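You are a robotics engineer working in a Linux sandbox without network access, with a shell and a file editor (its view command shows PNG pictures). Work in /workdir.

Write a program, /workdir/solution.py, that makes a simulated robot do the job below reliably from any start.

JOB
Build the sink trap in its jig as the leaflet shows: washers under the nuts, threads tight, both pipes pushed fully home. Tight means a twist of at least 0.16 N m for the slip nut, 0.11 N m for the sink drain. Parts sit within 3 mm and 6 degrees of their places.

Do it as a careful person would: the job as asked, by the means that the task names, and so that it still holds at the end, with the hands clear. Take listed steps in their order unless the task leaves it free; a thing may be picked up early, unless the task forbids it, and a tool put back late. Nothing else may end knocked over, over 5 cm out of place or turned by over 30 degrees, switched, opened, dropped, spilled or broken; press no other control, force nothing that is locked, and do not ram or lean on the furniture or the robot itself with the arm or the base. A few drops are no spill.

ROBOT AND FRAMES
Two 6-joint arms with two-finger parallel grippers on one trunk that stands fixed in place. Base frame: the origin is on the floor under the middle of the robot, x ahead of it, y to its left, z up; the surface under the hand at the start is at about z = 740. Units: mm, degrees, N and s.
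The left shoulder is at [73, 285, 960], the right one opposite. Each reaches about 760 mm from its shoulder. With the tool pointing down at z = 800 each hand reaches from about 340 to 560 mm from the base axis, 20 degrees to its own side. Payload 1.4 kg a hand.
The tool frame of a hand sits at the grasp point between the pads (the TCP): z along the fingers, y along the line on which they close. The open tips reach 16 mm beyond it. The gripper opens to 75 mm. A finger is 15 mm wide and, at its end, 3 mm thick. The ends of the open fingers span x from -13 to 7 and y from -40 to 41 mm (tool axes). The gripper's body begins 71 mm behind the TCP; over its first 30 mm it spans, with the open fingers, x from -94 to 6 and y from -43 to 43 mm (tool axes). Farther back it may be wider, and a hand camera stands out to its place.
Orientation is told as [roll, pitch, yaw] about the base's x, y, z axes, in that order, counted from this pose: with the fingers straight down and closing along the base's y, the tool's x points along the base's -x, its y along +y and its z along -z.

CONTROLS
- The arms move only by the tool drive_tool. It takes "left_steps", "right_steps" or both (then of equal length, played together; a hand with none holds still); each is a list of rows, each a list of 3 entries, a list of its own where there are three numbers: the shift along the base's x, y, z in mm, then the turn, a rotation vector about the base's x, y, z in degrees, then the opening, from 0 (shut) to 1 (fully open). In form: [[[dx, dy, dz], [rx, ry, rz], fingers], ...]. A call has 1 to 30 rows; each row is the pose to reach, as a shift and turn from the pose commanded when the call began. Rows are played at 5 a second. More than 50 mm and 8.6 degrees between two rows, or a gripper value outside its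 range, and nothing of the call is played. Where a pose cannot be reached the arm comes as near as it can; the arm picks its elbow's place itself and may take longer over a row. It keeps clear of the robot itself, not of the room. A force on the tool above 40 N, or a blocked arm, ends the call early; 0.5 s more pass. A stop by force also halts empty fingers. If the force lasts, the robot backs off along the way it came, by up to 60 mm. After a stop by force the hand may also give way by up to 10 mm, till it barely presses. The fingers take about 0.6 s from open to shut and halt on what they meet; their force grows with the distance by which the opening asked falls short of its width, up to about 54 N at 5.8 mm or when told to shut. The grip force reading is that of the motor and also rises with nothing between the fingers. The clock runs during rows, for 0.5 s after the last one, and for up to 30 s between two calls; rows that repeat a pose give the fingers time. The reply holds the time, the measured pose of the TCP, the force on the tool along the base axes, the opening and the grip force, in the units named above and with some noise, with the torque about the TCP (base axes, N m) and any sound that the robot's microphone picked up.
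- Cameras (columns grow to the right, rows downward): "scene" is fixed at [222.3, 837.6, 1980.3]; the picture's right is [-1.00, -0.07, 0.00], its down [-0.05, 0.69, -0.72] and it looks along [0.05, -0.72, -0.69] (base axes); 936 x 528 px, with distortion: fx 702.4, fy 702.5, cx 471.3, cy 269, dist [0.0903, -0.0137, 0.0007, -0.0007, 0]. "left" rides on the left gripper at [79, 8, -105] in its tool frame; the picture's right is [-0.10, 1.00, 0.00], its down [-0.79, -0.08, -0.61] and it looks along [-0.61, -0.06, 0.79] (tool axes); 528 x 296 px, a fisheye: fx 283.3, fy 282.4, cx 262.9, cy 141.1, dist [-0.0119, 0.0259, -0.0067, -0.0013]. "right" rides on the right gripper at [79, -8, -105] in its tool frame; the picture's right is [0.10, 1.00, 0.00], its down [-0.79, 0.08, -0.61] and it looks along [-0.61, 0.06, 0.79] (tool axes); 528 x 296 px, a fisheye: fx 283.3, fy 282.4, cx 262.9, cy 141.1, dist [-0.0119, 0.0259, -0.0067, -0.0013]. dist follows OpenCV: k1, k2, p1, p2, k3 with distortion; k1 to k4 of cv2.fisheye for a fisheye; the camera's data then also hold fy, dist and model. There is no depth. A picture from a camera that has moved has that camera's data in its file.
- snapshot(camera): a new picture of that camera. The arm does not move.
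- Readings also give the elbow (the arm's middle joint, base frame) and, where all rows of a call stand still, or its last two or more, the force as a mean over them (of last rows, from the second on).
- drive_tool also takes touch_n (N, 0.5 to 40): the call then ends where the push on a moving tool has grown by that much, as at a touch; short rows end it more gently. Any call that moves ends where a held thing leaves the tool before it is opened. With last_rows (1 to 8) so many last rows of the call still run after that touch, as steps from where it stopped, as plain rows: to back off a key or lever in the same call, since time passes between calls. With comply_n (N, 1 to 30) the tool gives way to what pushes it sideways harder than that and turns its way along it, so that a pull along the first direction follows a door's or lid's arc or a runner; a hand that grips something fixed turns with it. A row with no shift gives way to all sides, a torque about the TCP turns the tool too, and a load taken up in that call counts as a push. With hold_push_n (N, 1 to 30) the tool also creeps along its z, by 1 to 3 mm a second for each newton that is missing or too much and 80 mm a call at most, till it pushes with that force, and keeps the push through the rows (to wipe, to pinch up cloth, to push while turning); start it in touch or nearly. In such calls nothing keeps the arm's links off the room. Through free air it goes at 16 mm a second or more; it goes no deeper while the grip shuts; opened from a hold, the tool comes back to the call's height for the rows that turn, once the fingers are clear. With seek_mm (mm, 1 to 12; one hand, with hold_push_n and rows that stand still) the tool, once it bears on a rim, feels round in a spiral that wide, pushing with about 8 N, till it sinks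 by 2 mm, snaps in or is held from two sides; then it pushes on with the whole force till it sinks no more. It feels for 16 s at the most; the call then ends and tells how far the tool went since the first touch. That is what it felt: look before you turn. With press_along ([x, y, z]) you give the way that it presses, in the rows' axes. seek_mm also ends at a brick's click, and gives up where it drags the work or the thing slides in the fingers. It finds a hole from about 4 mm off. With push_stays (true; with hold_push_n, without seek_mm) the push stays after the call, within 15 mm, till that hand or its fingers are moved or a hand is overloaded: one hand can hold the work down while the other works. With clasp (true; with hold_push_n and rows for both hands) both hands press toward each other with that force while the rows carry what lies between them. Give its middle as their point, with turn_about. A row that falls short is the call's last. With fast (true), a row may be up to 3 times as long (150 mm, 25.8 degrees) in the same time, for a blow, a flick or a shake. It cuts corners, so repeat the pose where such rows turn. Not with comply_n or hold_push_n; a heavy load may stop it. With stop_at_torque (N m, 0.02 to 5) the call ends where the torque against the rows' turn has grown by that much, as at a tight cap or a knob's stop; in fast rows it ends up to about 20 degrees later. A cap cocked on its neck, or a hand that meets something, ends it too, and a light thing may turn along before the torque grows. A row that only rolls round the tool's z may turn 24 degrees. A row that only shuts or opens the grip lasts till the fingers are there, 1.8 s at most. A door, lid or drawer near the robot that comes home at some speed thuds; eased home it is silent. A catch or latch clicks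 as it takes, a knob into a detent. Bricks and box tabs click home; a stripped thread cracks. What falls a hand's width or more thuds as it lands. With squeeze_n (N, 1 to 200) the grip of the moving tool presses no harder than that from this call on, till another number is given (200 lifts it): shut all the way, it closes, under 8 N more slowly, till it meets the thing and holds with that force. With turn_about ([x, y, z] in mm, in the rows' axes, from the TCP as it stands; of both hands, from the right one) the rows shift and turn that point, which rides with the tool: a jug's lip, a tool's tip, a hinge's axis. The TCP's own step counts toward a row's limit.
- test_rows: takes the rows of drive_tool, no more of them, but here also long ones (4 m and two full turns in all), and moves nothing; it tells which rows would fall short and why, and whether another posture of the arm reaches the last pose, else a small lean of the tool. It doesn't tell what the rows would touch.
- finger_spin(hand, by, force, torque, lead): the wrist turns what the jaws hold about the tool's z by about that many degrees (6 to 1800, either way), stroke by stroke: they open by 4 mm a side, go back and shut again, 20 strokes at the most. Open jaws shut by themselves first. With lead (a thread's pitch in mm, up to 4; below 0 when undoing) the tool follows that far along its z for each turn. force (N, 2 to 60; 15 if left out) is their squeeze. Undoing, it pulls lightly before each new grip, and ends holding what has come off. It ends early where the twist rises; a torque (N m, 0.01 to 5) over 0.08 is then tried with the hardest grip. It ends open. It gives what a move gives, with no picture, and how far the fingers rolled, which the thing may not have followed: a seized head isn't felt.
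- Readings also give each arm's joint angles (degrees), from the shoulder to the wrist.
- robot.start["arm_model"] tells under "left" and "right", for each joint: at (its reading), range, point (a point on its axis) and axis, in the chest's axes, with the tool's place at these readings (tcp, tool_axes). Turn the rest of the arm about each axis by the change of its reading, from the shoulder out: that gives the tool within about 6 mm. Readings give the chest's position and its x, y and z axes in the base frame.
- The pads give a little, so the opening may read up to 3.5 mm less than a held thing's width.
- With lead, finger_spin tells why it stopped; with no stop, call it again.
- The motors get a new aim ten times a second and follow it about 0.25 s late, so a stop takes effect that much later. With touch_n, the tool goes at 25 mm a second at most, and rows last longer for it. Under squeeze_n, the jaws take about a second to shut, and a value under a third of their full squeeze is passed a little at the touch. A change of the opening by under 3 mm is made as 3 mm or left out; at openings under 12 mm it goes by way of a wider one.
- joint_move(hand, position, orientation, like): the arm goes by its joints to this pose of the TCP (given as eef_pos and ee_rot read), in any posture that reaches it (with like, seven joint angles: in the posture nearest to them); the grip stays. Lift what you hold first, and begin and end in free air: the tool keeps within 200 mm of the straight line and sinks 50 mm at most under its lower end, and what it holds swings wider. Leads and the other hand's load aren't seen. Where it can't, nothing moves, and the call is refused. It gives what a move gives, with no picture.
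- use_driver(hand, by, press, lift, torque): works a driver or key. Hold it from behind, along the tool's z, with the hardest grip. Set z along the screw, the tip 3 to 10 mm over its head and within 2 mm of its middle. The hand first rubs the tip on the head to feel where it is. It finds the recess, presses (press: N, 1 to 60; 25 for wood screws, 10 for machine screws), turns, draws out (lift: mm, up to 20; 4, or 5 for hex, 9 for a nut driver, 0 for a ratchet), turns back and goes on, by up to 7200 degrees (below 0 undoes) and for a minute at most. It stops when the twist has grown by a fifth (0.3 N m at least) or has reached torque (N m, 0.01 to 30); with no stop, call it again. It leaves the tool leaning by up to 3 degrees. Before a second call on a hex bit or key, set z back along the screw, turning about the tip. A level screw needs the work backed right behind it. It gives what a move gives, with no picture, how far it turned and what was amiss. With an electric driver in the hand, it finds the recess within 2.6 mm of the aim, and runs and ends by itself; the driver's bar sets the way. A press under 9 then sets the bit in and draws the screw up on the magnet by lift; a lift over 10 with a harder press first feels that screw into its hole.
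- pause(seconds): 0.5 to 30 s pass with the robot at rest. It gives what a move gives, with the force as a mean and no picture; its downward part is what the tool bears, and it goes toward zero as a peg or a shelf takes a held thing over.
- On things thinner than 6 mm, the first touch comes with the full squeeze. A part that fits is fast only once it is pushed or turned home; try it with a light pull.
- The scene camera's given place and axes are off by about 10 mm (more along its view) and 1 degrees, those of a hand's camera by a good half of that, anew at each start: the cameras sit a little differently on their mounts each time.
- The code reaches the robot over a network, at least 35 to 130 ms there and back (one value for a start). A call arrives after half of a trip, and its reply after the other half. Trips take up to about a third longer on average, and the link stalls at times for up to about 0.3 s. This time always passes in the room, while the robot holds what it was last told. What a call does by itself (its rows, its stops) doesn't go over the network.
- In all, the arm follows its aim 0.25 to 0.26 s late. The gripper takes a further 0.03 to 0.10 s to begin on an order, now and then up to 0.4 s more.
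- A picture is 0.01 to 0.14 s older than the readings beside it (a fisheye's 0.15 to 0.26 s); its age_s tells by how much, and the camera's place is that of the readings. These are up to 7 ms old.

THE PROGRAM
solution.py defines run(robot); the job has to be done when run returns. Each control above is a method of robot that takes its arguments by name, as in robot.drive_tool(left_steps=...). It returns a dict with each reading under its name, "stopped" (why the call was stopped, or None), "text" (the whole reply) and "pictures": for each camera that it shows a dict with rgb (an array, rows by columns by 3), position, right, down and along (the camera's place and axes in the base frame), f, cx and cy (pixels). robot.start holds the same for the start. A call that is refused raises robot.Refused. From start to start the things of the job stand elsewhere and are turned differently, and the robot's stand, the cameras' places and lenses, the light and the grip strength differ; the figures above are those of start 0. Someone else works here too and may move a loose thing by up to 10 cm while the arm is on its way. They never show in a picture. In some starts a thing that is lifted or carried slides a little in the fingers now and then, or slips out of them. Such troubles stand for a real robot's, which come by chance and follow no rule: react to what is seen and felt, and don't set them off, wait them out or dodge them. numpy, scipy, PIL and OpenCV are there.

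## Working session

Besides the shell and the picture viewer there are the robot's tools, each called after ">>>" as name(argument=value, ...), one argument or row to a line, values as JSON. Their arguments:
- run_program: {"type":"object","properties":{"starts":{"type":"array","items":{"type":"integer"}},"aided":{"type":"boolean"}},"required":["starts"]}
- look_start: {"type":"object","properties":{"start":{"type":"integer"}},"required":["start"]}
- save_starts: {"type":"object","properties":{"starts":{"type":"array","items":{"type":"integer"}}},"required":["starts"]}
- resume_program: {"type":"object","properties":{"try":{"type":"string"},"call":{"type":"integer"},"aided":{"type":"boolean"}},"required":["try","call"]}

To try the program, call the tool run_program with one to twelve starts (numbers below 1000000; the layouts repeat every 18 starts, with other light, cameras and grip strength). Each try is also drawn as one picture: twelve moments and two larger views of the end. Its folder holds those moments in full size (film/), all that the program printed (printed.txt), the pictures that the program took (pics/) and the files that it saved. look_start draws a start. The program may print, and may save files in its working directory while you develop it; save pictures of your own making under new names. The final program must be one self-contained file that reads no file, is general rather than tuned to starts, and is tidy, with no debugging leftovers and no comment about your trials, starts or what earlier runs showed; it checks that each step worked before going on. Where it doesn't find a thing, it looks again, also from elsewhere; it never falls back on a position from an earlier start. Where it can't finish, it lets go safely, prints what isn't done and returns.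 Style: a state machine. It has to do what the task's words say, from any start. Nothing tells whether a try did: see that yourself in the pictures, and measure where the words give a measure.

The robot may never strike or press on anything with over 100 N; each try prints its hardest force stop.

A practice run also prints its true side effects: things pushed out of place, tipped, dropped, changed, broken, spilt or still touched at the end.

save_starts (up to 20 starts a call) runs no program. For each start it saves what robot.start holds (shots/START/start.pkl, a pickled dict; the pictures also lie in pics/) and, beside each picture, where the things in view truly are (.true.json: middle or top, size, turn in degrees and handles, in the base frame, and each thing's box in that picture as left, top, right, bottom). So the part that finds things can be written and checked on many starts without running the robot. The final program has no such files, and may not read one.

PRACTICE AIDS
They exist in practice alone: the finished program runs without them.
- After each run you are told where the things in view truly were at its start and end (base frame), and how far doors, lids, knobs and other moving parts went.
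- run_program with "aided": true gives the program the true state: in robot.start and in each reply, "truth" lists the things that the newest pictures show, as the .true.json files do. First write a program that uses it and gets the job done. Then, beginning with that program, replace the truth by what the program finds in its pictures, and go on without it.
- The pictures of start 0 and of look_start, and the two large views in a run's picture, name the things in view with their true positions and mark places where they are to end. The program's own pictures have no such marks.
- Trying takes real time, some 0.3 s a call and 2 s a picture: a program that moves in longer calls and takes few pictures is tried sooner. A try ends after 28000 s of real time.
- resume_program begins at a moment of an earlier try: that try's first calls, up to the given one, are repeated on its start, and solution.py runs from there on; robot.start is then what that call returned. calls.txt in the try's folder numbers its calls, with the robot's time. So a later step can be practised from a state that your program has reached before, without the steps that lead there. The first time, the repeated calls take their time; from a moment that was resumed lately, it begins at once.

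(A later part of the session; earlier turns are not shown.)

```bash
cd /workdir; cat src/n_route.py src/o_gauge.py src/p_handle.py
```

```text
# ---------------------------------------------------------------- how a part gets from where it is to where it goes

BACK_OFF, LIFT = 45.0, 30.0
Move = collections.namedtuple('Move', 'kind arm tool grip width opening', defaults=(None,) * 4)


def posture_cost(q, least=5.0):
    """How awkward joint angles are; infinite within `least` degrees of a limit."""
    margin = joint_margin(q)
    cost = (2 * np.maximum(15 - margin, 0) + 0.4 * np.maximum(55 - q[..., 2], 0)
            + 0.2 * np.abs(q[..., 4] - 90) + 0.04 * np.abs(q[..., 5]))
    return np.where(margin > least, cost, np.inf)


def drawn_back(tool, distance=BACK_OFF):
    return tool @ shift(np.multiply.outer(distance, -UP))


class Route:
    """Plans the picks, hand-overs and rests on the table that bring one part home, or out of the way."""
    PICK, PASS, PUT, DOUBT = 30.0, 110.0, 70.0, 12.0

    def __init__(self, bench, part, aside=False, shunned=()):
        self.bench, self.part, self.aside, self.shunned = bench, part, aside, shunned
        self.things = bench.things(part) + [TRUNK]
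        self.grips, self.widths, self.costs = part.grips, part.widths, part.grip_costs
        self.holder = next((arm for arm in bench.arms if arm.held is part), None)
        if self.holder:
            self.grips = np.concatenate([self.grips, [inv(self.holder.hold)]])
            self.widths, self.costs = np.append(self.widths, self.holder.width), np.append(self.costs, 0.0)
        self.rests = self.resting_places() + [part.pose]
        self.goal = part.goal()
        self.homing = {arm: self.homing_costs(arm) for arm in bench.arms}

    def plan(self):
        start = (self.holder, len(self.grips) - 1) if self.holder else (None, -1)
        return cheapest_route(start, self.moves, lambda state: state == 'home' or (self.aside and state[0] is None and state[1] >= 0), 900)

    def resting_places(self):
        part, places = self.part, []
        for spot in self.bench.free_spots(part, self.aside):
            for tilt in part.tilts[:1] if part.is_round else part.tilts:
                yaws = range(0, 360, 45) if tilt % 180 else [0]
                places += [shift(spot) @ rot_z(yaw) @ part.resting(tilt) for yaw in yaws]
        return places

    # -- what is in reach

    def reach_costs(self, arm, pose, away, g=slice(None), stroke=0.0):
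        """Costs, by grip and spin, of holding the part at a pose, moving it by `away` and drawing the hand back."""
        tools = pose @ self.part.spins @ self.grips[g][..., None, :, :]
        least = 2.0 if self.holder is arm and g == len(self.grips) - 1 else 5.0
        cost = posture_cost(arm.links.joints(tools), least)
        usable = np.isfinite(cost)
        further = [shift(away) @ tools[usable], drawn_back(tools[usable])]
        if stroke:
            further.append(pose @ rot_z(-stroke) @ inv(pose) @ tools[usable])
        cost[usable] = (cost[usable] + sum(posture_cost(arm.links.joints(T), least) for T in further)) / (1 + len(further))
        return tools, cost

    def homing_cost(self, arm, g=slice(None)):
        """As reach_costs, for the part's place; grips are dearer the less the camera sees of the joint."""
        part = self.part
        tools, cost = self.reach_costs(arm, self.goal, -part.run * self.goal[:3, :3] @ part.way, g, part.stroke)
        seen = apply(inv(self.grips[g] @ arm.seat), [part.mouth + 12 * part.way])[..., 0, :]
        off = np.degrees(np.arctan2(np.abs(seen[..., :2]), seen[..., 2:])) - [30, 20]
        aslant = np.degrees(np.arccos(np.clip(np.abs(self.grips[g][..., :3, 2] @ part.way), 0, 1)))
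        return tools, cost + (3 * np.maximum(off, 0).sum(-1) + 0.5 * np.maximum(aslant - 20, 0) + self.costs[g])[..., None]

    def homing_costs(self, arm):
        costs = self.homing_cost(arm)[1].min(1)
        if self.holder is arm:
            costs[-1] = self.homing_cost(arm, len(costs) - 1)[1].min()
        return costs + (np.inf if self.aside else 0.0)

    def estimate(self, arm):
        """For each grip, a guess of the cost still to come."""
        best = min(costs.min() for costs in self.homing.values())
        return np.full(len(self.grips), self.PUT) if self.aside else np.minimum(self.homing[arm], best + self.PASS + 25)

    # -- what has room

    def room_for(self, arm, tool, pose, width, away):
        """Test a grip on the part at a pose. Returns a cost and the opening with which to come or go, or None."""
        things = self.things + self.bench.parked_arm(arm.other)
        carried = arm.links.joints(shift(np.outer([0, 0.3, 0.6, 1], away)) @ tool)
        if gaps(arm_balls(arm, carried, hand_balls(arm.side, width + 3)), things).min() < 0.7:
            return None
        if gaps(arm_balls(arm, carried[-1], load_balls(self.part, inv(tool) @ pose)), things) < 1.0:
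            return None
        things = things + [Thing('itself', self.part.shape, pose=pose)]
        empty, best = arm.links.joints(drawn_back(tool, np.linspace(0, BACK_OFF, 7))), None
        for play in (22, 14, 8):
            opening = min(width + play, FULL_OPENING)
            balls = arm_balls(arm, empty, hand_balls(arm.side, opening))
            gap = gaps(balls, things)
            if gap.min() > 0.7 and gap[-1] > 8:
                bulk = gaps(balls[:, balls[0, :, 3] > 7], things).min()
                cost = 4 * max(5 - gap.min(), 0) + 3 * max(12 - bulk, 0) + 0.5 * (22 - play)
                best = min(best or (np.inf,), (cost, opening)) if bulk > 4 else best
        return best

    def test(self, kind, arm, g, pose):
        away = LIFT * UP if kind != 'place' else -self.part.run * pose[:3, :3] @ self.part.way
        tools, costs = self.homing_cost(arm, g) if kind == 'place' else self.reach_costs(arm, pose, away, g)
        costs = costs + sum(60 * np.exp(-np.linalg.norm(arm.links.joints(tools) - q, axis=-1) / 15) for q in self.shunned)
        results = []
        for s in np.argsort(costs)[:18:1 if self.part.is_round and kind == 'pick' else 3]:
            room = self.room_for(arm, tools[s], pose, self.widths[g], away) if np.isfinite(costs[s]) else None
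            if room:
                move = Move(kind, arm, tools[s], inv(pose) @ tools[s] if kind == 'pick' else self.grips[g], self.widths[g], room[1])
                results.append((costs[s] - costs.min() + room[0] - self.DOUBT, move))
                if room[0] < 15 or len(results) > 3:
                    break
        return min(results, key=lambda result: result[0], default=None)

    def test_pass(self, giver, g, h):
        """Find where the giver, with grip g, can hold out the part for the other hand to take with grip h."""
        taker, options = giver.other, []
        openings = [min(self.widths[k] + 20, FULL_OPENING) for k in (g, h)]
        for spin in self.part.spins[::3]:
            across = inv(self.grips[g]) @ spin @ self.grips[h]
            backs = np.linspace(0, BACK_OFF, 4)
            apart = min(ball_gap(moved_balls(drawn_back(across, backs), hand_balls(taker.side, openings[1])), hand_balls(giver.side, self.widths[g])),
                        ball_gap(moved_balls(drawn_back(IDENTITY, backs), hand_balls(giver.side, openings[0])),
                                 moved_balls(across, hand_balls(taker.side, self.widths[h]))))
            if apart > 5:
                tools, costs = self.bench.meeting_places(giver)
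                costs = costs + posture_cost(taker.links.joints(tools @ across), 8) + 3 * max(14 - apart, 0)
                options += [(costs[i], tools[i], across, spin) for i in np.argsort(costs)[:10] if np.isfinite(costs[i])]
        for cost, tool, across, spin in sorted(options, key=lambda option: option[0])[:14]:
            giving, taking = giver.links.joints(drawn_back(tool, backs)), taker.links.joints(drawn_back(tool @ across, backs))
            if min(joint_margin(giving).min(), joint_margin(taking).min()) < 5:
                continue
            load = load_balls(self.part, inv(self.grips[g]))
            first, second = arm_balls(giver, giving, hand_balls(giver.side, 75)), arm_balls(taker, taking, hand_balls(taker.side, 75))
            bulky = first[0, :, 3] > 20
            if (min(gaps(balls, self.things).min() for balls in (first, second, moved_balls(tool, load))) > 30
                    and min(ball_gap(first[:, bulky], second[0]), ball_gap(second[:, bulky], first[0])) > 20):
                return cost - 25 - self.DOUBT, Move('pass', taker, tool, spin @ self.grips[h], self.widths[h], openings[1])
        return None

    def moves(self, state):
        arm, k = state
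        if arm is None:
            for arm in self.bench.arms:
                costs, rest = self.reach_costs(arm, self.rests[k], LIFT * UP)[1].min(1) + self.costs, self.estimate(arm)
                for g in np.flatnonzero(np.isfinite(costs[:len(self.part.grips)])):
                    yield self.PICK + costs[g] + self.DOUBT, rest[g], (arm, g), functools.partial(self.test, 'pick', arm, g, self.rests[k])
            return
        if np.isfinite(self.homing[arm][k]):
            yield self.homing[arm][k] + self.DOUBT, 0.0, 'home', functools.partial(self.test, 'place', arm, k, self.goal)
        if self.part.passable and not self.aside:
            rest = self.estimate(arm.other)[:len(self.part.grips)]
            for h in np.argsort(rest + self.bench.chance.uniform(0, 30, len(rest)))[:150]:
                if np.isinf(self.homing[arm.other][h]) or self.can_place(arm.other, h):
                    yield self.PASS + 25 + self.costs[h] + self.DOUBT, rest[h], (arm.other, h), functools.partial(self.test_pass, arm, k, h)
        rest = 0.0 if self.aside else self.PICK + min(self.estimate(arm).min(), self.estimate(arm.other).min()) + 25
        costs = self.reach_costs(arm, np.array(self.rests[:-1])[:, None], LIFT * UP, k)[1].min(1) if len(self.rests) > 1 else []
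        for r in np.flatnonzero(np.isfinite(costs)):
            yield self.PUT + costs[r] + self.DOUBT, rest, (None, r), functools.partial(self.test, 'put', arm, k, self.rests[r])

    @functools.lru_cache(maxsize=None)
    def can_place(self, arm, g):
        return self.test('place', arm, g, self.goal) is not None


# ---------------------------------------------------------------- watching a hand at work

LOOSE = np.array([4.0, 4.0, 1.0, 2.0, 2.0, 3.0])  # doubts about a pose: shift, then turn
SEATED = np.array([0.5, 0.5, 0.5, 0.5, 0.5, 1.0])
HANDED = np.array([4.0, 4.0, 4.0, 2.0, 2.0, 2.0])
GRIPPED = np.array([1.5, 0.3, 1.5, 0.7, 3.0, 0.7])


class Gauge:
    """Follows, picture by picture, how a hand and the part in it stand toward a target.

    It corrects the arm's joint angles, the target's pose and the pose of the part in the hand.
    """
    DRIFT = np.array([0.2, 0.25, 0.25, 0.5, 0.5, 0.5])

    def __init__(self, bench, arm, target=None, doubt=SEATED):
        self.bench, self.arm, self.target = bench, arm, target
        self.first_doubt = np.diag(np.concatenate([self.DRIFT, doubt, GRIPPED]) ** 2)
        self.doubt, self.support = self.first_doubt, {}

    def landmarks(self):
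        standing = [self.bench.jig] + [part for part in self.bench.parts if part.fitted]
        return [thing for thing in standing if thing is not self.target] if self.target in standing else []

    def look(self):
        """Take a picture and learn from it. Returns the share of each thing's outline that it bears out."""
        arm, target, held = self.arm, self.target, self.arm.held
        picture = self.bench.look(arm)
        q = arm.true_joints(picture.q, picture.lead)
        watched = self.landmarks() + [thing for thing in (target, held) if thing]
        screens = in_camera(picture, self.bench.screens(arm, *watched))

        def poses_of(x):
            into = inv(arm.links.tool(q + x[:6]) @ arm.seat)
            return [inv(arm.seat) @ nudge(x[12:]) @ arm.hold if thing is held else
                    into @ about(thing.middle, nudge(x[6:12])) @ thing.pose if thing is target else
                    into @ thing.pose for thing in watched]

        def outlines_at(x):
            placed = [(thing.shape, T) for thing, T in zip(watched, poses_of(x))]
            return [Outline(picture, *one, screens + [other for other in placed if other is not one]) for one in placed]

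        def attempt(outlines, reaches, forgetting):
            prior = np.linalg.inv(self.doubt + forgetting * self.first_doubt)
            x, _ = fit(poses_of, outlines, prior, reaches)
            outlines = outlines_at(x)
            x, information = fit(poses_of, outlines, prior, (2, 2), x)
            return {thing: outline.support(T) for thing, outline, T in zip(watched, outlines, poses_of(x))}, x, information, outlines

        first = outlines_at(np.zeros(18))
        attempts = [attempt(first, (4, 3), 0.06)]
        if any(support < 0.88 * self.support.get(thing, 1.0) for thing, support in attempts[0][0].items()):
            attempts += [attempt(first, reaches, 1.0) for reaches in ((7, 5, 3), (12, 9, 6, 4))]
        scores = [np.mean(list(one[0].values())) - 0.03 * k for k, one in enumerate(attempts)]
        self.support, x, information, outlines = attempts[np.argmax(scores)]
        note('gauge', self, picture, outlines, poses_of(x), x)
        self.doubt, arm.drift = np.linalg.inv(information), arm.drift + x[:6]
        if target:
            target.pose = about(target.middle, nudge(x[6:12])) @ target.pose
        if held:
            arm.hold = nudge(x[12:]) @ arm.hold
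        return self.support


# ---------------------------------------------------------------- taking, handing over and putting down

def checked(stopped, doing):
    if stopped:
        raise Trouble('the hand was stopped while %s' % doing)


def likeness(part, pose, like):
    """A part's pose; a round part's is spun to be like another."""
    return spun(pose, like) if part.is_round else pose


def stand_off(bench, move):
    """Bring a hand, opened as planned, to where it begins to reach for a part."""
    arm = move.arm
    arm.grip(move.opening)
    bench.go(arm, arm.links.joints(drawn_back(move.tool)))


def reach_in(bench, part, move, planned, doubt):
    """From the stand-off, put the open fingers round the part, watching it on the way."""
    arm = move.arm
    gauge = Gauge(bench, arm, part, doubt)
    aim = Aim(PAD, UP, across=1.6 * part.leeway, along=part.leeway, tilt=2.0, spin=2.0)

    def goal():
        return likeness(part, part.pose, planned) @ move.grip

    play = (move.opening - move.width) / 2
    for back in (22.0, 8.0):
        checked(arm.glide(drawn_back(goal(), back)), 'reaching for the ' + part.name)
        arm.settle(drawn_back(goal(), back), Aim(PAD, arm.tool()[:3, 2], across=0.4 * play, along=4.0, tilt=3.0))
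        if gauge.look()[part] < 0.35:
            raise Trouble('the %s is not where it was' % part.name)
    arm.settle(goal(), aim)
    gauge.look()
    left = arm.settle(goal(), aim)
    note('reached', arm, left, difference(arm.tool(), goal()))


def close_on(part, move):
    """Shut the fingers on the part and note how it lies in them."""
    arm = move.arm
    hold = inv(arm.tool()) @ part.pose
    arm.grip(0.0, part.squeeze)
    note('closed', arm, move.width)
    if not move.width - 7 < arm.opening < move.width + 4:
        raise Trouble('the fingers did not close on the ' + part.name)
    slip = as_nudge(likeness(part, hold, inv(move.grip)) @ move.grip) * [1, 0, 1, 0, 1, 0]
    arm.held, arm.hold, arm.width = part, nudge(slip) @ inv(move.grip), move.width


def check_hold(bench, arm):
    """Make sure that the part is still in the hand, and see how it lies there."""
    part = arm.held
    if arm.opening < arm.width - 9 or Gauge(bench, arm).look()[part] < 0.35:
        raise Trouble('the %s has slipped' % part.name)


def let_go(arm, opening):
    """Open the hand and draw it back."""
    part = arm.held
    arm.grip(opening)
    arm.held = None
    checked(arm.glide(drawn_back(arm.tool())), 'leaving the ' + part.name)


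def pick(bench, part, move):
    arm, planned = move.arm, part.pose
    bench.park(arm.other)
    stand_off(bench, move)
    score, pose = bench.judge(part, part.pose, [bench.look(arm)])
    note('spotted', part, score, pose)
    if score < 0.45:
        raise Trouble('the %s is not where it was' % part.name)
    part.pose = pose
    reach_in(bench, part, move, planned, LOOSE)
    close_on(part, move)
    checked(arm.glide(shift(LIFT * UP) @ arm.tool()), 'lifting the ' + part.name)
    check_hold(bench, arm)


def hand_over(bench, part, move):
    taker, giver = move.arm, move.arm.other
    bench.park(taker)
    bench.go(giver, giver.links.joints(move.tool))
    check_hold(bench, giver)
    part.pose = planned = giver.tool() @ giver.hold
    stand_off(bench, move._replace(tool=planned @ move.grip))
    Gauge(bench, taker, part, HANDED).look()
    reach_in(bench, part, move, planned, HANDED)
    close_on(part, move)
    let_go(giver, min(giver.width + 20, FULL_OPENING))
    check_hold(bench, taker)
    bench.park(giver)


def put(bench, part, move):
    arm, rest = move.arm, move.tool @ inv(move.grip)
    bench.park(arm.other)
    bench.go(arm, arm.links.joints(shift(LIFT * UP) @ move.tool))
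    check_hold(bench, arm)
    goal = likeness(part, rest, arm.tool() @ arm.hold) @ inv(arm.hold)
    checked(arm.glide(shift(4 * UP) @ goal), 'putting down the ' + part.name)
    arm.settle(shift(4 * UP) @ goal, Aim(PAD, across=3))
    checked(arm.glide(shift(-1.5 * UP) @ goal, pace=4), 'putting down the ' + part.name)
    part.pose = rest
    let_go(arm, move.opening)
```

```bash
cd /workdir; cat src/q_mate.py src/r_job.py dev/ck.py dev/core.py dev/g.py
```

```text
# ---------------------------------------------------------------- fitting a part

class Mating:
    """A hand that brings the part in it to its place. Depths count along the way in, and are zero at home."""

    def __init__(self, bench, part, move):
        self.bench, self.part, self.move, self.arm = bench, part, move, move.arm
        self.like = move.tool @ inv(move.grip)
        self.gauge = Gauge(bench, self.arm, part.base, 0.1 * SEATED if part.base is bench.jig else SEATED)

    def home(self):
        return likeness(self.part, self.part.goal(), self.like)

    def way(self):
        return self.home()[:3, :3] @ self.part.way

    def pose(self):
        return self.arm.tool() @ self.arm.hold

    def mouth(self):
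        return apply(self.pose(), self.part.mouth)

    def offset(self):
        """The part's depth, how far it is off to the side, and its tilt."""
        off, way = self.mouth() - apply(self.home(), self.part.mouth), self.way()
        return off @ way, norm(np.cross(off, way)), angle_between(self.pose()[:3, :3] @ self.part.way, way)

    def tool_at(self, depth):
        return shift(depth * self.way()) @ self.home() @ inv(self.arm.hold)

    def hover(self, depth, across, along):
        part = self.part
        aim = Aim(apply(self.arm.hold, part.mouth), self.way(), across, along, tilt=1.5, spin=8.0 if part.is_round else 1.5)
        return self.arm.settle(self.tool_at(depth), aim)

    def look(self):
        support = self.gauge.look()
        note('mate', self, 'look')
        if support[self.part] < 0.3:
            raise Trouble('the %s has slipped' % self.part.name)

    def line_up(self, across=0.5):
        """Bring the part to just short of where it goes in."""
        bench, arm, part = self.bench, self.arm, self.part
        bench.park(arm.other)
        bench.go(arm, arm.links.joints(self.tool_at(-part.run)))
        self.look()
        self.hover(-part.entry - 7, 1.2, 2.5)
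        self.look()
        for _ in range(3):
            self.hover(-part.entry - 2.5, across, 1.5)
            self.look()
            if self.offset()[1] < 1.3 * across:
                break

    def push(self, depth, force):
        stopped = self.arm.press(self.tool_at(depth), self.mouth(), force * self.way())
        note('mate', self, 'push %.1f %.0f' % (depth, force))
        return stopped


# ---------------------------------------------------------------- the job, as a state machine

class Job:
    """Each state is a method that returns the next state."""

    def __init__(self, robot):
        self.bench = Bench(robot)
        self.part, self.move = None, None

    def survey(self):
        bench = self.bench
        for arm in sorted(bench.arms, key=lambda arm: abs(arm.tool()[1, 3])):
            arm.jump(PARKED)
        bench.sweep(lambda arm: bench.pictures.append(arm.look()))
        bench.find_jig()
        for arm in bench.arms:
            bench.study_jig(arm)
        bench.recalibrate()
        for picture in bench.pictures:
            bench.label(picture)
        return self.take_stock

    def take_stock(self):
        bench = self.bench
        pictures = bench.calibrated_pictures()
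        bench.find_board(pictures)
        bench.identify([part for part in bench.parts if part.shape.radius > 60 or part.colour in (BLUE, RED)], pictures)
        pictures += bench.look_closer(pictures, 2)
        bench.identify([part for part in bench.parts if part.pose is None], pictures)
        bench.note_bare_table(pictures)
        bench.unseen.pose, bench.pictures = None, []
        return self.choose

    def choose(self):
        self.part = next((part for part in self.bench.parts if not part.fitted), None)
        return self.plan if self.part else None

    def plan(self):
        moves = Route(self.bench, self.part).plan()
        note('plan', self.part, moves)
        if not moves:
            raise Trouble('no way was found to handle the ' + self.part.name)
        self.move = moves[0]
        return self.place if self.move.kind == 'place' else self.handle

    def handle(self):
        {'pick': pick, 'pass': hand_over, 'put': put}[self.move.kind](self.bench, self.part, self.move)
        return self.plan

    def place(self):
        return None
from core import *
import io,sys,core,traceback
SH={k:v for k,v in globals().items() if isinstance(v,Shape)}
class P(pickle.Pickler):
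    def persistent_id(s,o):
        if o is s.robot: return 'robot'
        if isinstance(o,Shape): return next((k for k,v in SH.items() if v is o),None)
class U(pickle.Unpickler):
    def persistent_load(s,k): return s.robot if k=='robot' else SH[k]
def save(o,robot,name):
    with open(name,'wb') as f: p=P(f); p.robot=robot; p.dump(o)
def restore(name,robot=None):
    with open(name,'rb') as f: u=U(f); u.robot=robot; return u.load()
class Proxy:
    def __init__(s,robot,n=0): s.r,s.n,s.start,s.Refused,s.last,s.truth=robot,n,robot.start,robot.Refused,robot.start,None
    def __getattr__(s,k):
        def f(**a):
            s.n+=1; r=getattr(s.r,k)(**a)
            if k!='snapshot': s.last=r
            if r.get('truth'): s.truth=r['truth']
            if r.get('stopped'): log('STOPPED',k,r['stopped'])
            for key in r:
                if 'sound' in key.lower() or 'heard' in key.lower(): log('SOUND',key,r[key])
            return r
        return f
R=[None]
def log(*a):
    with open('log.txt','a') as f: print('%d'%(R[0].n if R[0] else 0),*[round(float(x),2) if isinstance(x,(float,np.floating)) else x for x in a],file=f)
def desc(m):
    if m.kind=='pass': return 'pass>%s z%d'%(m.arm.name[0],apply(m.grip,PAD)[2])
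    return '%s %s z%d t%d j3=%d o%d'%(m.kind,m.arm.name[0],apply(m.grip,PAD)[2],angle_between(m.tool[:3,2],-UP),m.arm.links.joints(m.tool)[2],m.opening-m.width)
def n_gauge(g,pic,outs,poses,x):
    log('#gauge',g.arm.name[0],' '.join('%s %.2f/%d'%(t.name.split()[-1],s,o.count) for (t,s),o in zip(g.support.items(),outs)),'drift',x[:6].round(1),*(('tgt',x[6:12].round(1)) if g.target else ()),*(('hold',x[12:].round(1)) if g.arm.held else ()))
    os.makedirs('g',exist_ok=True); cv2.imwrite('g/%d.jpg'%(R[0].n if R[0] else 0),draw(pic,list(zip(outs,poses)),3,box=((263,120),300,230))[...,::-1])
NOTES.update(gauge=n_gauge,reached=lambda a,left,d:log('  reached',left,d.round(1)),closed=lambda a,w:log('  closed',a.opening,w,R[0].last[a.name+'_grip_force']),
    spotted=lambda p,s,T:log('  spotted',p.name,s,difference(p.pose,T).round(1)),plan=lambda p,ms:log('PLAN',p.name,' | '.join(map(desc,ms)) if ms else None),log=log)
def checkpoint(job,state):
    keep=job.bench.pictures; job.bench.pictures=keep if state=='take_stock' else []
    save((job,state),R[0],'ck_%d_%s.pkl'%(R[0].n,state)); job.bench.pictures=keep
def begin(robot,ck=None):
    """ck: (try, call)"""
    if ck is None or 'time' not in robot.start or robot.start['time']==0:
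        R[0]=Proxy(robot); job=Job(R[0]); return job,job.survey
    R[0]=Proxy(robot,ck[1]); f=sorted(glob.glob('/workdir/runs/%s*/ck_%d_*.pkl'%ck),key=os.path.getmtime)[-1 if len(ck)<3 else ck[2]]
    job,state=restore(f,R[0]); refresh(job,robot); return job,getattr(job,state)
def machine(job,state,until=lambda job,state:False):
    while state:
        checkpoint(job,state.__name__); log('STATE',state.__name__,job.part.name if job.part else '','t=%.0f cpu=%.0f'%(R[0].last.get('time',0),time.process_time()))
        if until(job,state.__name__): return state
        try: state=state()
        except Trouble as e: log('TROUBLE',e); return None
        except Exception: log('CRASH',traceback.format_exc(-3)); return None

def refresh(job,robot):
    """bring a checkpoint up to the present code"""
    b=job.bench; new=Job(Proxy(robot)); nb=new.bench
    for o,n in [(job,new),(b,nb)]+list(zip(b.arms,nb.arms)):
        for k,v in n.__dict__.items(): o.__dict__.setdefault(k,v)
    m=dict(zip([nb.jig]+nb.parts,[b.jig]+b.parts))
    for o,n in zip(b.parts,nb.parts):
        for k,v in n.__dict__.items():
            if k not in ('pose','fitted') and not (k in KEEP and k in o.__dict__): o.__dict__[k]=m.get(v,v) if isinstance(v,Thing) else v
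KEEP=('base','doubt','sure')
def n_lag(a,slid):
    with open('lag.txt','a') as f: print(a.side,a.held.weight if a.held else -1,*a.q.round(2),*(a.way*slid),*(a.command-a.q).round(2),file=f)
NOTES.update(lag=n_lag)
def n_mate(m,what):
    a=m.arm; log('  ',what,'depth %.1f side %.1f tilt %.1f'%m.offset(),'F',a.force.round(0),'w %.1f'%a.opening)
NOTES.update(mate=n_mate)
def fit_state(part):
    return as_nudge(inv(likeness(part,part.goal(),part.pose))@part.pose).round(1)

def wrench(a,point,way=0.):
    """force and torque that the tool exerts, from the leads"""
    J=a.links.jacobian(a.joints(),point); A=np.hstack([np.degrees(J[:3].T)/1000,J[3:].T])
    return np.linalg.solve(A,STIFFNESS*(a.command-a.q-a.balance(a.q)-way*a.band(a.q)))
import glob,os,pickle,json,time
for _f in sorted(glob.glob('/workdir/src/*.py')): exec(compile(open(_f).read(),_f,'exec'))
from lib import grid,show,zoom
np.set_printoptions(precision=2,suppress=True,linewidth=200)
def draw(pic,items,k=2,gain=1.,box=None,flip=True):
    """items: (outline, T) or (uv array, colour)"""
    im=cv2.resize(pic.rgb,None,fx=k,fy=k,interpolation=cv2.INTER_CUBIC)
    im=(255*np.clip(im/255.*gain,0,1)**.75).astype(np.uint8)
    for it in items:
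        if isinstance(it[0],Outline):
            o,T=it
            if o.count<8: continue
            o.seek(T,2); e,w=o.errors(T,1.5); pts=zip(o.uv,[(0,255,0) if g else (255,0,0) for g in (abs(e)<1.2)&(w>.1)])
        else: pts=[(u,it[1]) for u in it[0]]
        for u,c in pts: cv2.circle(im,tuple(int(round(((a+.5)*k-.5)*16)) for a in u),14 if k>2 else 10,c,-1,cv2.LINE_AA,4)
    if box is not None:
        (cx,cy),w,h=box; x0=int(np.clip(cx-w/2,0,pic.width-w)); y0=int(np.clip(cy-h/2,0,pic.height-h)); im=im[y0*k:(y0+h)*k,x0*k:(x0+w)*k]
    return np.ascontiguousarray(im[::-1,::-1]) if flip and pic.fisheye else im
from scipy.spatial import cKDTree
def refine_dims(make,D,views,free,its=4,prior=(20,20,20,5,5,5),reach=2.5,sd=2.,others=None,spacing=2.):
    """views: list of [pic,T]; T updated in place"""
    for it in range(its):
        sh=make(**D); sh2=[make(**{**D,k:D[k]+.1}) for k in free]
        H=np.eye(len(free))/sd**2; g=np.zeros(len(free)); sup=[]; es=[]
        for v in views:
            p,U=v[:2]; ot=v[2] if len(v)>2 else ()
            o=Outline(p,sh,U,ot,spacing=spacing)
            if o.count<10: continue
            x,_=fit(lambda x:[U@nudge(x)],[o],prior,(reach,2)); U=v[1]=U@nudge(x)
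            o=Outline(p,sh,U,ot,spacing=spacing); sup.append(o.support(U)); o.seek(U,reach); e,w=o.errors(U,reach*.4); es.append(e[w>.3])
            eye=inv(U)[:3,3]; uv=p.project(apply(U,o.points))
            dn=lambda Q:np.sum((p.project(apply(U,Q))-uv)*o.normal,1)
            Jp=np.stack([dn(apply(nudge(1e-3*a),o.points))*1e3 for a in np.eye(6)],1); Jd=[]
            for s2 in sh2:
                Q,A=s2.edges(eye,.25); d,i=cKDTree(np.hstack([Q,A*3])).query(np.hstack([o.points,o.along*3]))
                dd=Q[i]-o.points; dd-=o.along*np.sum(dd*o.along,1)[:,None]
                Jd.append(np.where(d<.6,dn(o.points+dd),0)/.1)
            Jd=np.stack(Jd,1); A=Jp.T@(Jp*w[:,None])+np.diag(1/np.square(prior)); B=Jp.T@(Jd*w[:,None]); K=np.linalg.solve(A,B)
            H+=Jd.T@(Jd*w[:,None])-B.T@K; g+=Jd.T@(e*w)-K.T@(Jp.T@(e*w))
        dx=-np.linalg.solve(H,g)
        for k,d in zip(free,dx): D[k]=round(float(D[k]+np.clip(d*1.3,-1,1)),2)
        print('support %.3f rms %.3f'%(np.mean(sup),np.concatenate(es).std()),{k:D[k] for k in free})
    print('sd',dict(zip(free,np.sqrt(np.diag(np.linalg.inv(H))).round(2).tolist())))
    return D
NOTES={}
def note(kind,*a):
    if kind in NOTES: NOTES[kind](*a)
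import sys,glob,cv2,numpy as np
from lib import grid
d=glob.glob(f'/workdir/runs/{sys.argv[1]}*')[0]; ims=[]
for n in sys.argv[2:]:
    im=cv2.imread(f'{d}/g/{n}.jpg'); im=im[60:-110,130:-130] if len(sys.argv)>3 else im; im=np.ascontiguousarray(im); cv2.putText(im,n,(5,25),0,.8,(0,255,255),2); ims.append(im)
cv2.imwrite('/workdir/dev/v.png',grid(ims,min(len(ims),2 if len(ims)<5 else 3)))
```

```bash
cd /workdir; cat src/i_find.py; cat src/h_calibrate.py | head -60; ls runs | tail -8
```

```text
# ---------------------------------------------------------------- finding things

class Thing:
    """Something on the table. tilts are the turns about its x in which it can come to rest, the usual one first."""

    def __init__(self, name, shape, colour=CHROME, tilts=(0,), is_round=True, pose=None):
        self.name, self.shape, self.colour, self.tilts, self.is_round, self.pose = name, shape, colour, tilts, is_round, pose

    @property
    def middle(self):
        return apply(self.pose, self.shape.middle)

    def resting(self, tilt):
        """Its pose when it rests with this tilt, its middle over the origin."""
        T = rot_x(tilt) @ shift(-self.shape.middle)
        return shift(0, 0, -apply(T, self.shape.surface(1.5))[:, 2].min()) @ T

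    def distance(self, P):
        return self.shape.distance(apply(inv(self.pose), P))


def evidence(picture, colour):
    """For each pixel, how much it speaks for (up to 1) or against (down to -1) a thing of this colour."""
    votes = np.array([-1, -1, -1, -1, -1, -1, 0], np.float32)
    votes[NEUTRAL] = 0 if colour == BLUE else -1
    votes[NEUTRAL if colour in (WHITE, CHROME) else colour] = 1
    if colour == WHITE:  # white bleeds into its darker surroundings
        return cv2.erode(votes[picture.kind], np.ones((3, 3), np.uint8))
    return votes[picture.kind]


def stencil(xy, cell, half, sure=slice(None)):
    """Weights on a square grid that add up to 1 over the sure points and to -1 over a band round all of them."""
    def covered(points):
        mask = np.zeros((2 * half + 1, 2 * half + 1), np.uint8)
        i = np.clip(np.round(points / cell).astype(int) + half, 0, 2 * half)
        mask[i[:, 1], i[:, 0]] = 1
        return cv2.morphologyEx(mask, cv2.MORPH_CLOSE, np.ones((3, 3), np.uint8))

    whole, band = covered(xy), cv2.getStructuringElement(cv2.MORPH_ELLIPSE, (7, 7))
    outside, inside = cv2.dilate(whole, band) - whole, covered(xy[sure]) * (1 - 0.6 * cv2.erode(whole, band))
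    return (inside / inside.sum() - outside / outside.sum()).astype(np.float32)


def seen_from_above(P):
    """Which of a surface's points are uppermost."""
    cells = np.round((P[:, :2] - P[:, :2].min(0)) / 2.5).astype(int)
    top = np.full(cells.max(0) + 1, -np.inf)
    np.maximum.at(top, tuple(cells.T), P[:, 2])
    return P[:, 2] > top[tuple(cells.T)] - 2


def shine(picture, shape, T):
    """How much lighter than the table the lighter parts of a thing are; this tells white plastic from chrome."""
    P = shape.surface(3.0)
    uv = picture.project(apply(T, P[~shape.hides(P, inv(T)[:3, 3])]))
    uv, green = uv[picture.shows(uv)], picture.rgb[..., 1] + np.float32(4)
    if len(uv) < 10 or not np.any(picture.kind == TABLE):
        return 0.55
    return float(np.log(np.percentile(sample(green, uv[None]), 80) / np.median(green[picture.kind == TABLE])))


def plane_grid(xs, ys, z):
    x, y = np.meshgrid(xs, ys)
    return np.stack([x, y, np.full(x.shape, float(z))], -1)


class TopView:
    """Where the pictures show a colour, seen from above on one level."""
    CELL = 3.0

    def __init__(self, pictures, colour, jig, height, depth):
        self.turn = rot_z(heading(jig[:3, 0]))
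        self.points = apply(jig, plane_grid(np.arange(-580, 581, self.CELL), np.arange(-330, depth, self.CELL), height))
        votes, weights = 0.0, 1e-3
        for picture in pictures:
            uv, ray = picture.pixels(self.points), self.points - picture.pose[:3, 3]
            trust = np.array([1, 1, 1, 0.1, 1, 1, 0], np.float32)[picture.kind]
            weight = sample(trust, uv) * (1e5 * ray[..., 2] / np.linalg.norm(ray, axis=-1) ** 3) ** 2
            votes, weights = votes + weight * sample(evidence(picture, colour), uv), weights + weight
        self.map = (votes / weights).astype(np.float32)

    def erase(self, thing, margin):
        near = np.linalg.norm(self.points - thing.middle, axis=-1) < thing.shape.radius + margin
        self.map[near] = np.where(thing.distance(self.points[near]) < margin, -1, self.map[near])

    def best_places(self, weights_at, yaws, count, apart):
        """The best (score, pose) pairs for a pattern whose weights are given for each yaw."""
        scores = np.array([cv2.filter2D(self.map, -1, weights_at(yaw), borderType=cv2.BORDER_REPLICATE) for yaw in yaws])
        best, places = scores.max(0), []
        for _ in range(count):
            i = np.unravel_index(np.argmax(best), best.shape)
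            places.append((best[i] / 2, shift(*self.points[i][:2], TABLE_Z) @ self.turn @ rot_z(yaws[np.argmax(scores[:, i[0], i[1]])])))
            best[np.linalg.norm(self.points - self.points[i], axis=-1) < apart] = -2
        return places

    def places_for(self, thing, tilt, count):
        rest = thing.resting(tilt)
        P, half = apply(rest, thing.shape.surface(1.5)), int(thing.shape.radius / self.CELL) + 4
        lopsided = not thing.is_round or tilt % 180
        yaws = np.arange(0, 360, 6 if thing.shape.radius > 40 else 30) if lopsided else [0]
        places = self.best_places(lambda yaw: stencil(apply(rot_z(yaw), P)[:, :2], self.CELL, half), yaws, count, 30)
        return [T @ rest for score, T in places if score > 0.12]


def find_leaflet(pictures, jig):
    """The pose of the leaflet's lower edge."""
    view = TopView(pictures, NEUTRAL, jig, 0, 380)
    grid = view.CELL * plane_grid(np.arange(-85, 86), np.arange(-55, 56), 0)

    def weights_at(yaw):
        x, y, _ = np.moveaxis(apply(rot_z(-yaw), grid), -1, 0)
        inside = (np.abs(x) < 220) & (y > 0) & (y < 40)
        outside = (np.abs(x) < 240) & (np.abs(y) < 30) & ~inside
        return (inside / inside.sum() - outside / outside.sum()).astype(np.float32)

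    score, pose = view.best_places(weights_at, np.arange(-30, 31, 2), 1, 0)[0]
    return pose if score > 0.5 else None


def in_camera(picture, things):
    return [(thing.shape, inv(picture.pose) @ thing.pose) for thing in things]


def silhouette_match(picture, thing, T, others, reach):
    """Slide a thing's silhouette, at pose T in the camera's frame, by up to `reach` mm onto its colour.

    Returns the match (up to 1), the share of the silhouette that could be judged, and the pose.
    """
    cell = np.clip(thing.shape.radius / 35, 1.0, 2.5)
    middle = apply(T, thing.shape.middle)
    facing, depth = swing(UP, middle), norm(middle)
    half, play = int(1.15 * thing.shape.radius / cell) + 4, int(reach / cell)
    P = apply(inv(facing) @ T, thing.shape.surface(1.5))
    mirrors_no_table = seen_from_above(apply(picture.pose @ facing, P)) if thing.colour == CHROME else slice(None)
    weights = stencil(P[:, :2] / P[:, 2:] * depth, cell, half, mirrors_no_table)
    line = cell * np.arange(-half - play, half + play + 1)
    grid = apply(facing, plane_grid(line, line, depth))
    patch = sample(evidence(picture, thing.colour), picture.project(grid))
    known = sample((picture.kind != UNKNOWN).astype(np.float32), picture.project(grid))
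    for shape, U in others:
        hidden = shape.hides(apply(inv(U), grid[::3, ::3].reshape(-1, 3) * (1 - 25 / depth)), inv(U)[:3, 3])
        known[np.kron(hidden.reshape(grid[::3, ::3].shape[:2]), np.ones((3, 3), bool))[:len(line), :len(line)]] = 0
    scores = cv2.matchTemplate(patch * known, weights, cv2.TM_CCORR)
    judged = cv2.matchTemplate(known, np.abs(weights), cv2.TM_CCORR)
    away = np.linalg.norm(plane_grid(*[np.arange(-play, play + 1)] * 2, 0), axis=-1) / max(play, 1)
    i, j = np.unravel_index(np.argmax(scores / (judged + 0.5) - 0.1 * away ** 2), scores.shape)
    return scores[i, j] / (judged[i, j] + 0.05), judged[i, j] / 2, swing(middle, grid[half + i, half + j]) @ T


def locate(thing, guess, pictures, others, reach=20.0, least=0.0):
    """Fit a thing, starting from a guess of its pose, in the pictures that show it best. Returns a score and its pose."""
    shape, middle = thing.shape, apply(guess, thing.shape.middle)
    others = [other for other in others if norm(other.middle - middle) < other.shape.radius + shape.radius + 90]
    skin = apply(guess, shape.surface(8.0))
    worth = {p: np.mean(p.shows(p.pixels(skin))) ** 2 * 300 / max(norm(p.pose[:3, 3] - middle), 150) for p in pictures}
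    views = []
    for p in sorted(pictures, key=worth.get, reverse=True)[:5]:
        if worth[p] > 0.1 * max(worth.values()) > 0:
            match, judged, T = silhouette_match(p, thing, inv(p.pose) @ guess, in_camera(p, others), reach)
            views.append((judged * worth[p] + 1e-6, match, p, p.pose @ T))
    views = sorted(views, key=lambda view: -view[0])[:3]
    if not views:
        return 0.0, guess
    weights, matches, pictures, poses = zip(*[view for view in views if view[0] > 0.2 * views[0][0]])
    match = np.average(matches, weights=weights)
    if match < least:
        return 0.0, guess

    rays = [unit(apply(T, shape.middle) - p.pose[:3, 3]) for p, T in zip(pictures, poses)]
    across = [np.eye(3) - np.outer(ray, ray) for ray in rays]
    prior = np.diag([0.01, 0.01, 0.15])
    centre = np.linalg.solve(prior + sum(across), prior @ middle + sum(A @ p.pose[:3, 3] for A, p in zip(across, pictures)))
    start = shift(centre - middle) @ guess
    slips = [turn_vector(swing(centre - p.pose[:3, 3], ray))@p.pose[:3, :3] for p, ray in zip(pictures, rays)]

    def pose_of(x):
        return about(centre, nudge(x)) @ start

    def poses_of(x):
        return [turn(slip) @ inv(p.pose) @ pose_of(x) for p, slip in zip(pictures, x[6:].reshape(-1, 3))]

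    x, spread = np.append(np.zeros(6), slips), [10, 10, 4, 3, 3, 8] + [0.5, 0.5, 0.2] * len(pictures)
    for stages in ((6, 4), (3, 2)):
        outlines = [Outline(p, shape, T, in_camera(p, others)) for p, T in zip(pictures, poses_of(x))]
        x, _ = fit(poses_of, outlines, spread, stages, x)
    support = np.average([outline.support(T) for outline, T in zip(outlines, poses_of(x))], weights=weights)
    match = np.average([silhouette_match(p, thing, T, in_camera(p, others), 2)[0] for p, T in zip(pictures, poses_of(x))], weights=weights)
    light = np.average([shine(p, shape, T) for p, T in zip(pictures, poses_of(x))], weights=weights)
    doubt = {WHITE: 0.6 - light, CHROME: light - 0.5}.get(thing.colour, 0.0)
    return (match + support) / 2 - 0.5 * max(doubt, 0.0), pose_of(x)


# ---------------------------------------------------------------- colours and calibration

TABLE, NEUTRAL, WOOD, BROWN, BLUE, RED, UNKNOWN = range(7)
WHITE, CHROME = 7, 8  # two kinds of NEUTRAL
HUES = np.array([(-0.24, -0.13), (0.0, 0.0), (0.24, -0.42), (0.33, -0.24), (-0.3, 0.28), (0.7, -0.1)], np.float32)


def colours(picture):
    """Each pixel's colour class, with the grey gripper as the white balance."""
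    light = np.log(cv2.GaussianBlur(picture.rgb.astype(np.float32), (0, 0), 0.8) + 4)
    hue = np.dstack([light[..., 0] - light[..., 1], light[..., 2] - light[..., 1]])
    hue -= np.median(hue[picture.whole & ~picture.free], 0)
    kind = np.argmin(np.sum((hue[:, :, None] - HUES) ** 2, -1), -1).astype(np.uint8)
    table = light[..., 1][(kind == TABLE) & picture.free]
    light = light[..., 1] - np.median(table if len(table) > 500 else light[..., 1])
    timber = (kind == WOOD) | (kind == BROWN)
    kind[timber] = np.where(light[timber] - 0.8 * (hue[..., 1][timber] + 0.33) > -0.15, WOOD, BROWN)
    kind[~picture.free] = UNKNOWN
    return kind


def seat_camera(arm, pictures):
    """Find how the camera sits on the hand from the edges of the open fingers, in the mean of several pictures."""
    mean = copy.copy(pictures[0])
    mean.rgb, mean.free = np.mean([p.rgb for p in pictures], 0), mean.whole
    nominal, fingers, found = nominal_seat(arm.side), finger_shape(arm.side, mean.opening), []
    spread = np.array([4, 4, 7, 0.35, 0.35, 0.35])
    for depth in (-14, -7, 0, 7, 14):
        start = inv(nominal @ shift(0, 0, depth))
        outline = Outline(mean, fingers, start)
        x = np.append(apply(inv(nominal), (0, 0, -10)) - apply(slid(outline, start, 32)[0], (0, 0, -10)), np.zeros(3))
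        for stages in ((8, 5, 3), (2, 2)):
            outline = Outline(mean, fingers, inv(nominal @ nudge(x)))
            x, _ = fit(lambda x: [inv(nominal @ nudge(x))], [outline], spread, stages, x)
        found.append((outline.support(inv(nominal @ nudge(x))), nominal @ nudge(x)))
    support, arm.seat = max(found, key=lambda pair: pair[0])
    return support


class Sighting:
    """The jig's pose in one picture, with the weight that each direction of it deserves."""
    ARM_NOISE = np.array([0.5, 0.5, 0.5, 0.12, 0.12, 0.12])

    def __init__(self, picture, T, information):
        self.arm, self.q, self.lead, self.T = picture.arm, picture.q, picture.lead, T
        self.gravity = self.arm.links.gravity(self.q)
        chain = np.stack([1e3 * as_nudge(inv(T) @ nudge(1e-3 * e) @ T) for e in np.eye(6)], 1)
        covariance = 2 * np.linalg.inv(information) + chain @ np.diag(self.ARM_NOISE ** 2) @ chain.T
        self.weights = np.linalg.cholesky(np.linalg.inv(covariance)).T


def sight_jig(picture, guesses, others=()):
    """Fit the jig from each guess of its pose in the camera's frame. Returns the best support and its sighting."""
    best = 0.0, None
    for T, stages in guesses:
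        for reaches in stages:
            outline = Outline(picture, JIG, T, others)
            x, information = fit(lambda x: [T @ nudge(x)], [outline], [20, 20, 20, 5, 5, 5], reaches)
028_start2
028_start3
028_start4
028_start7
029_start2
029_start3
029_start7
030_start3
```

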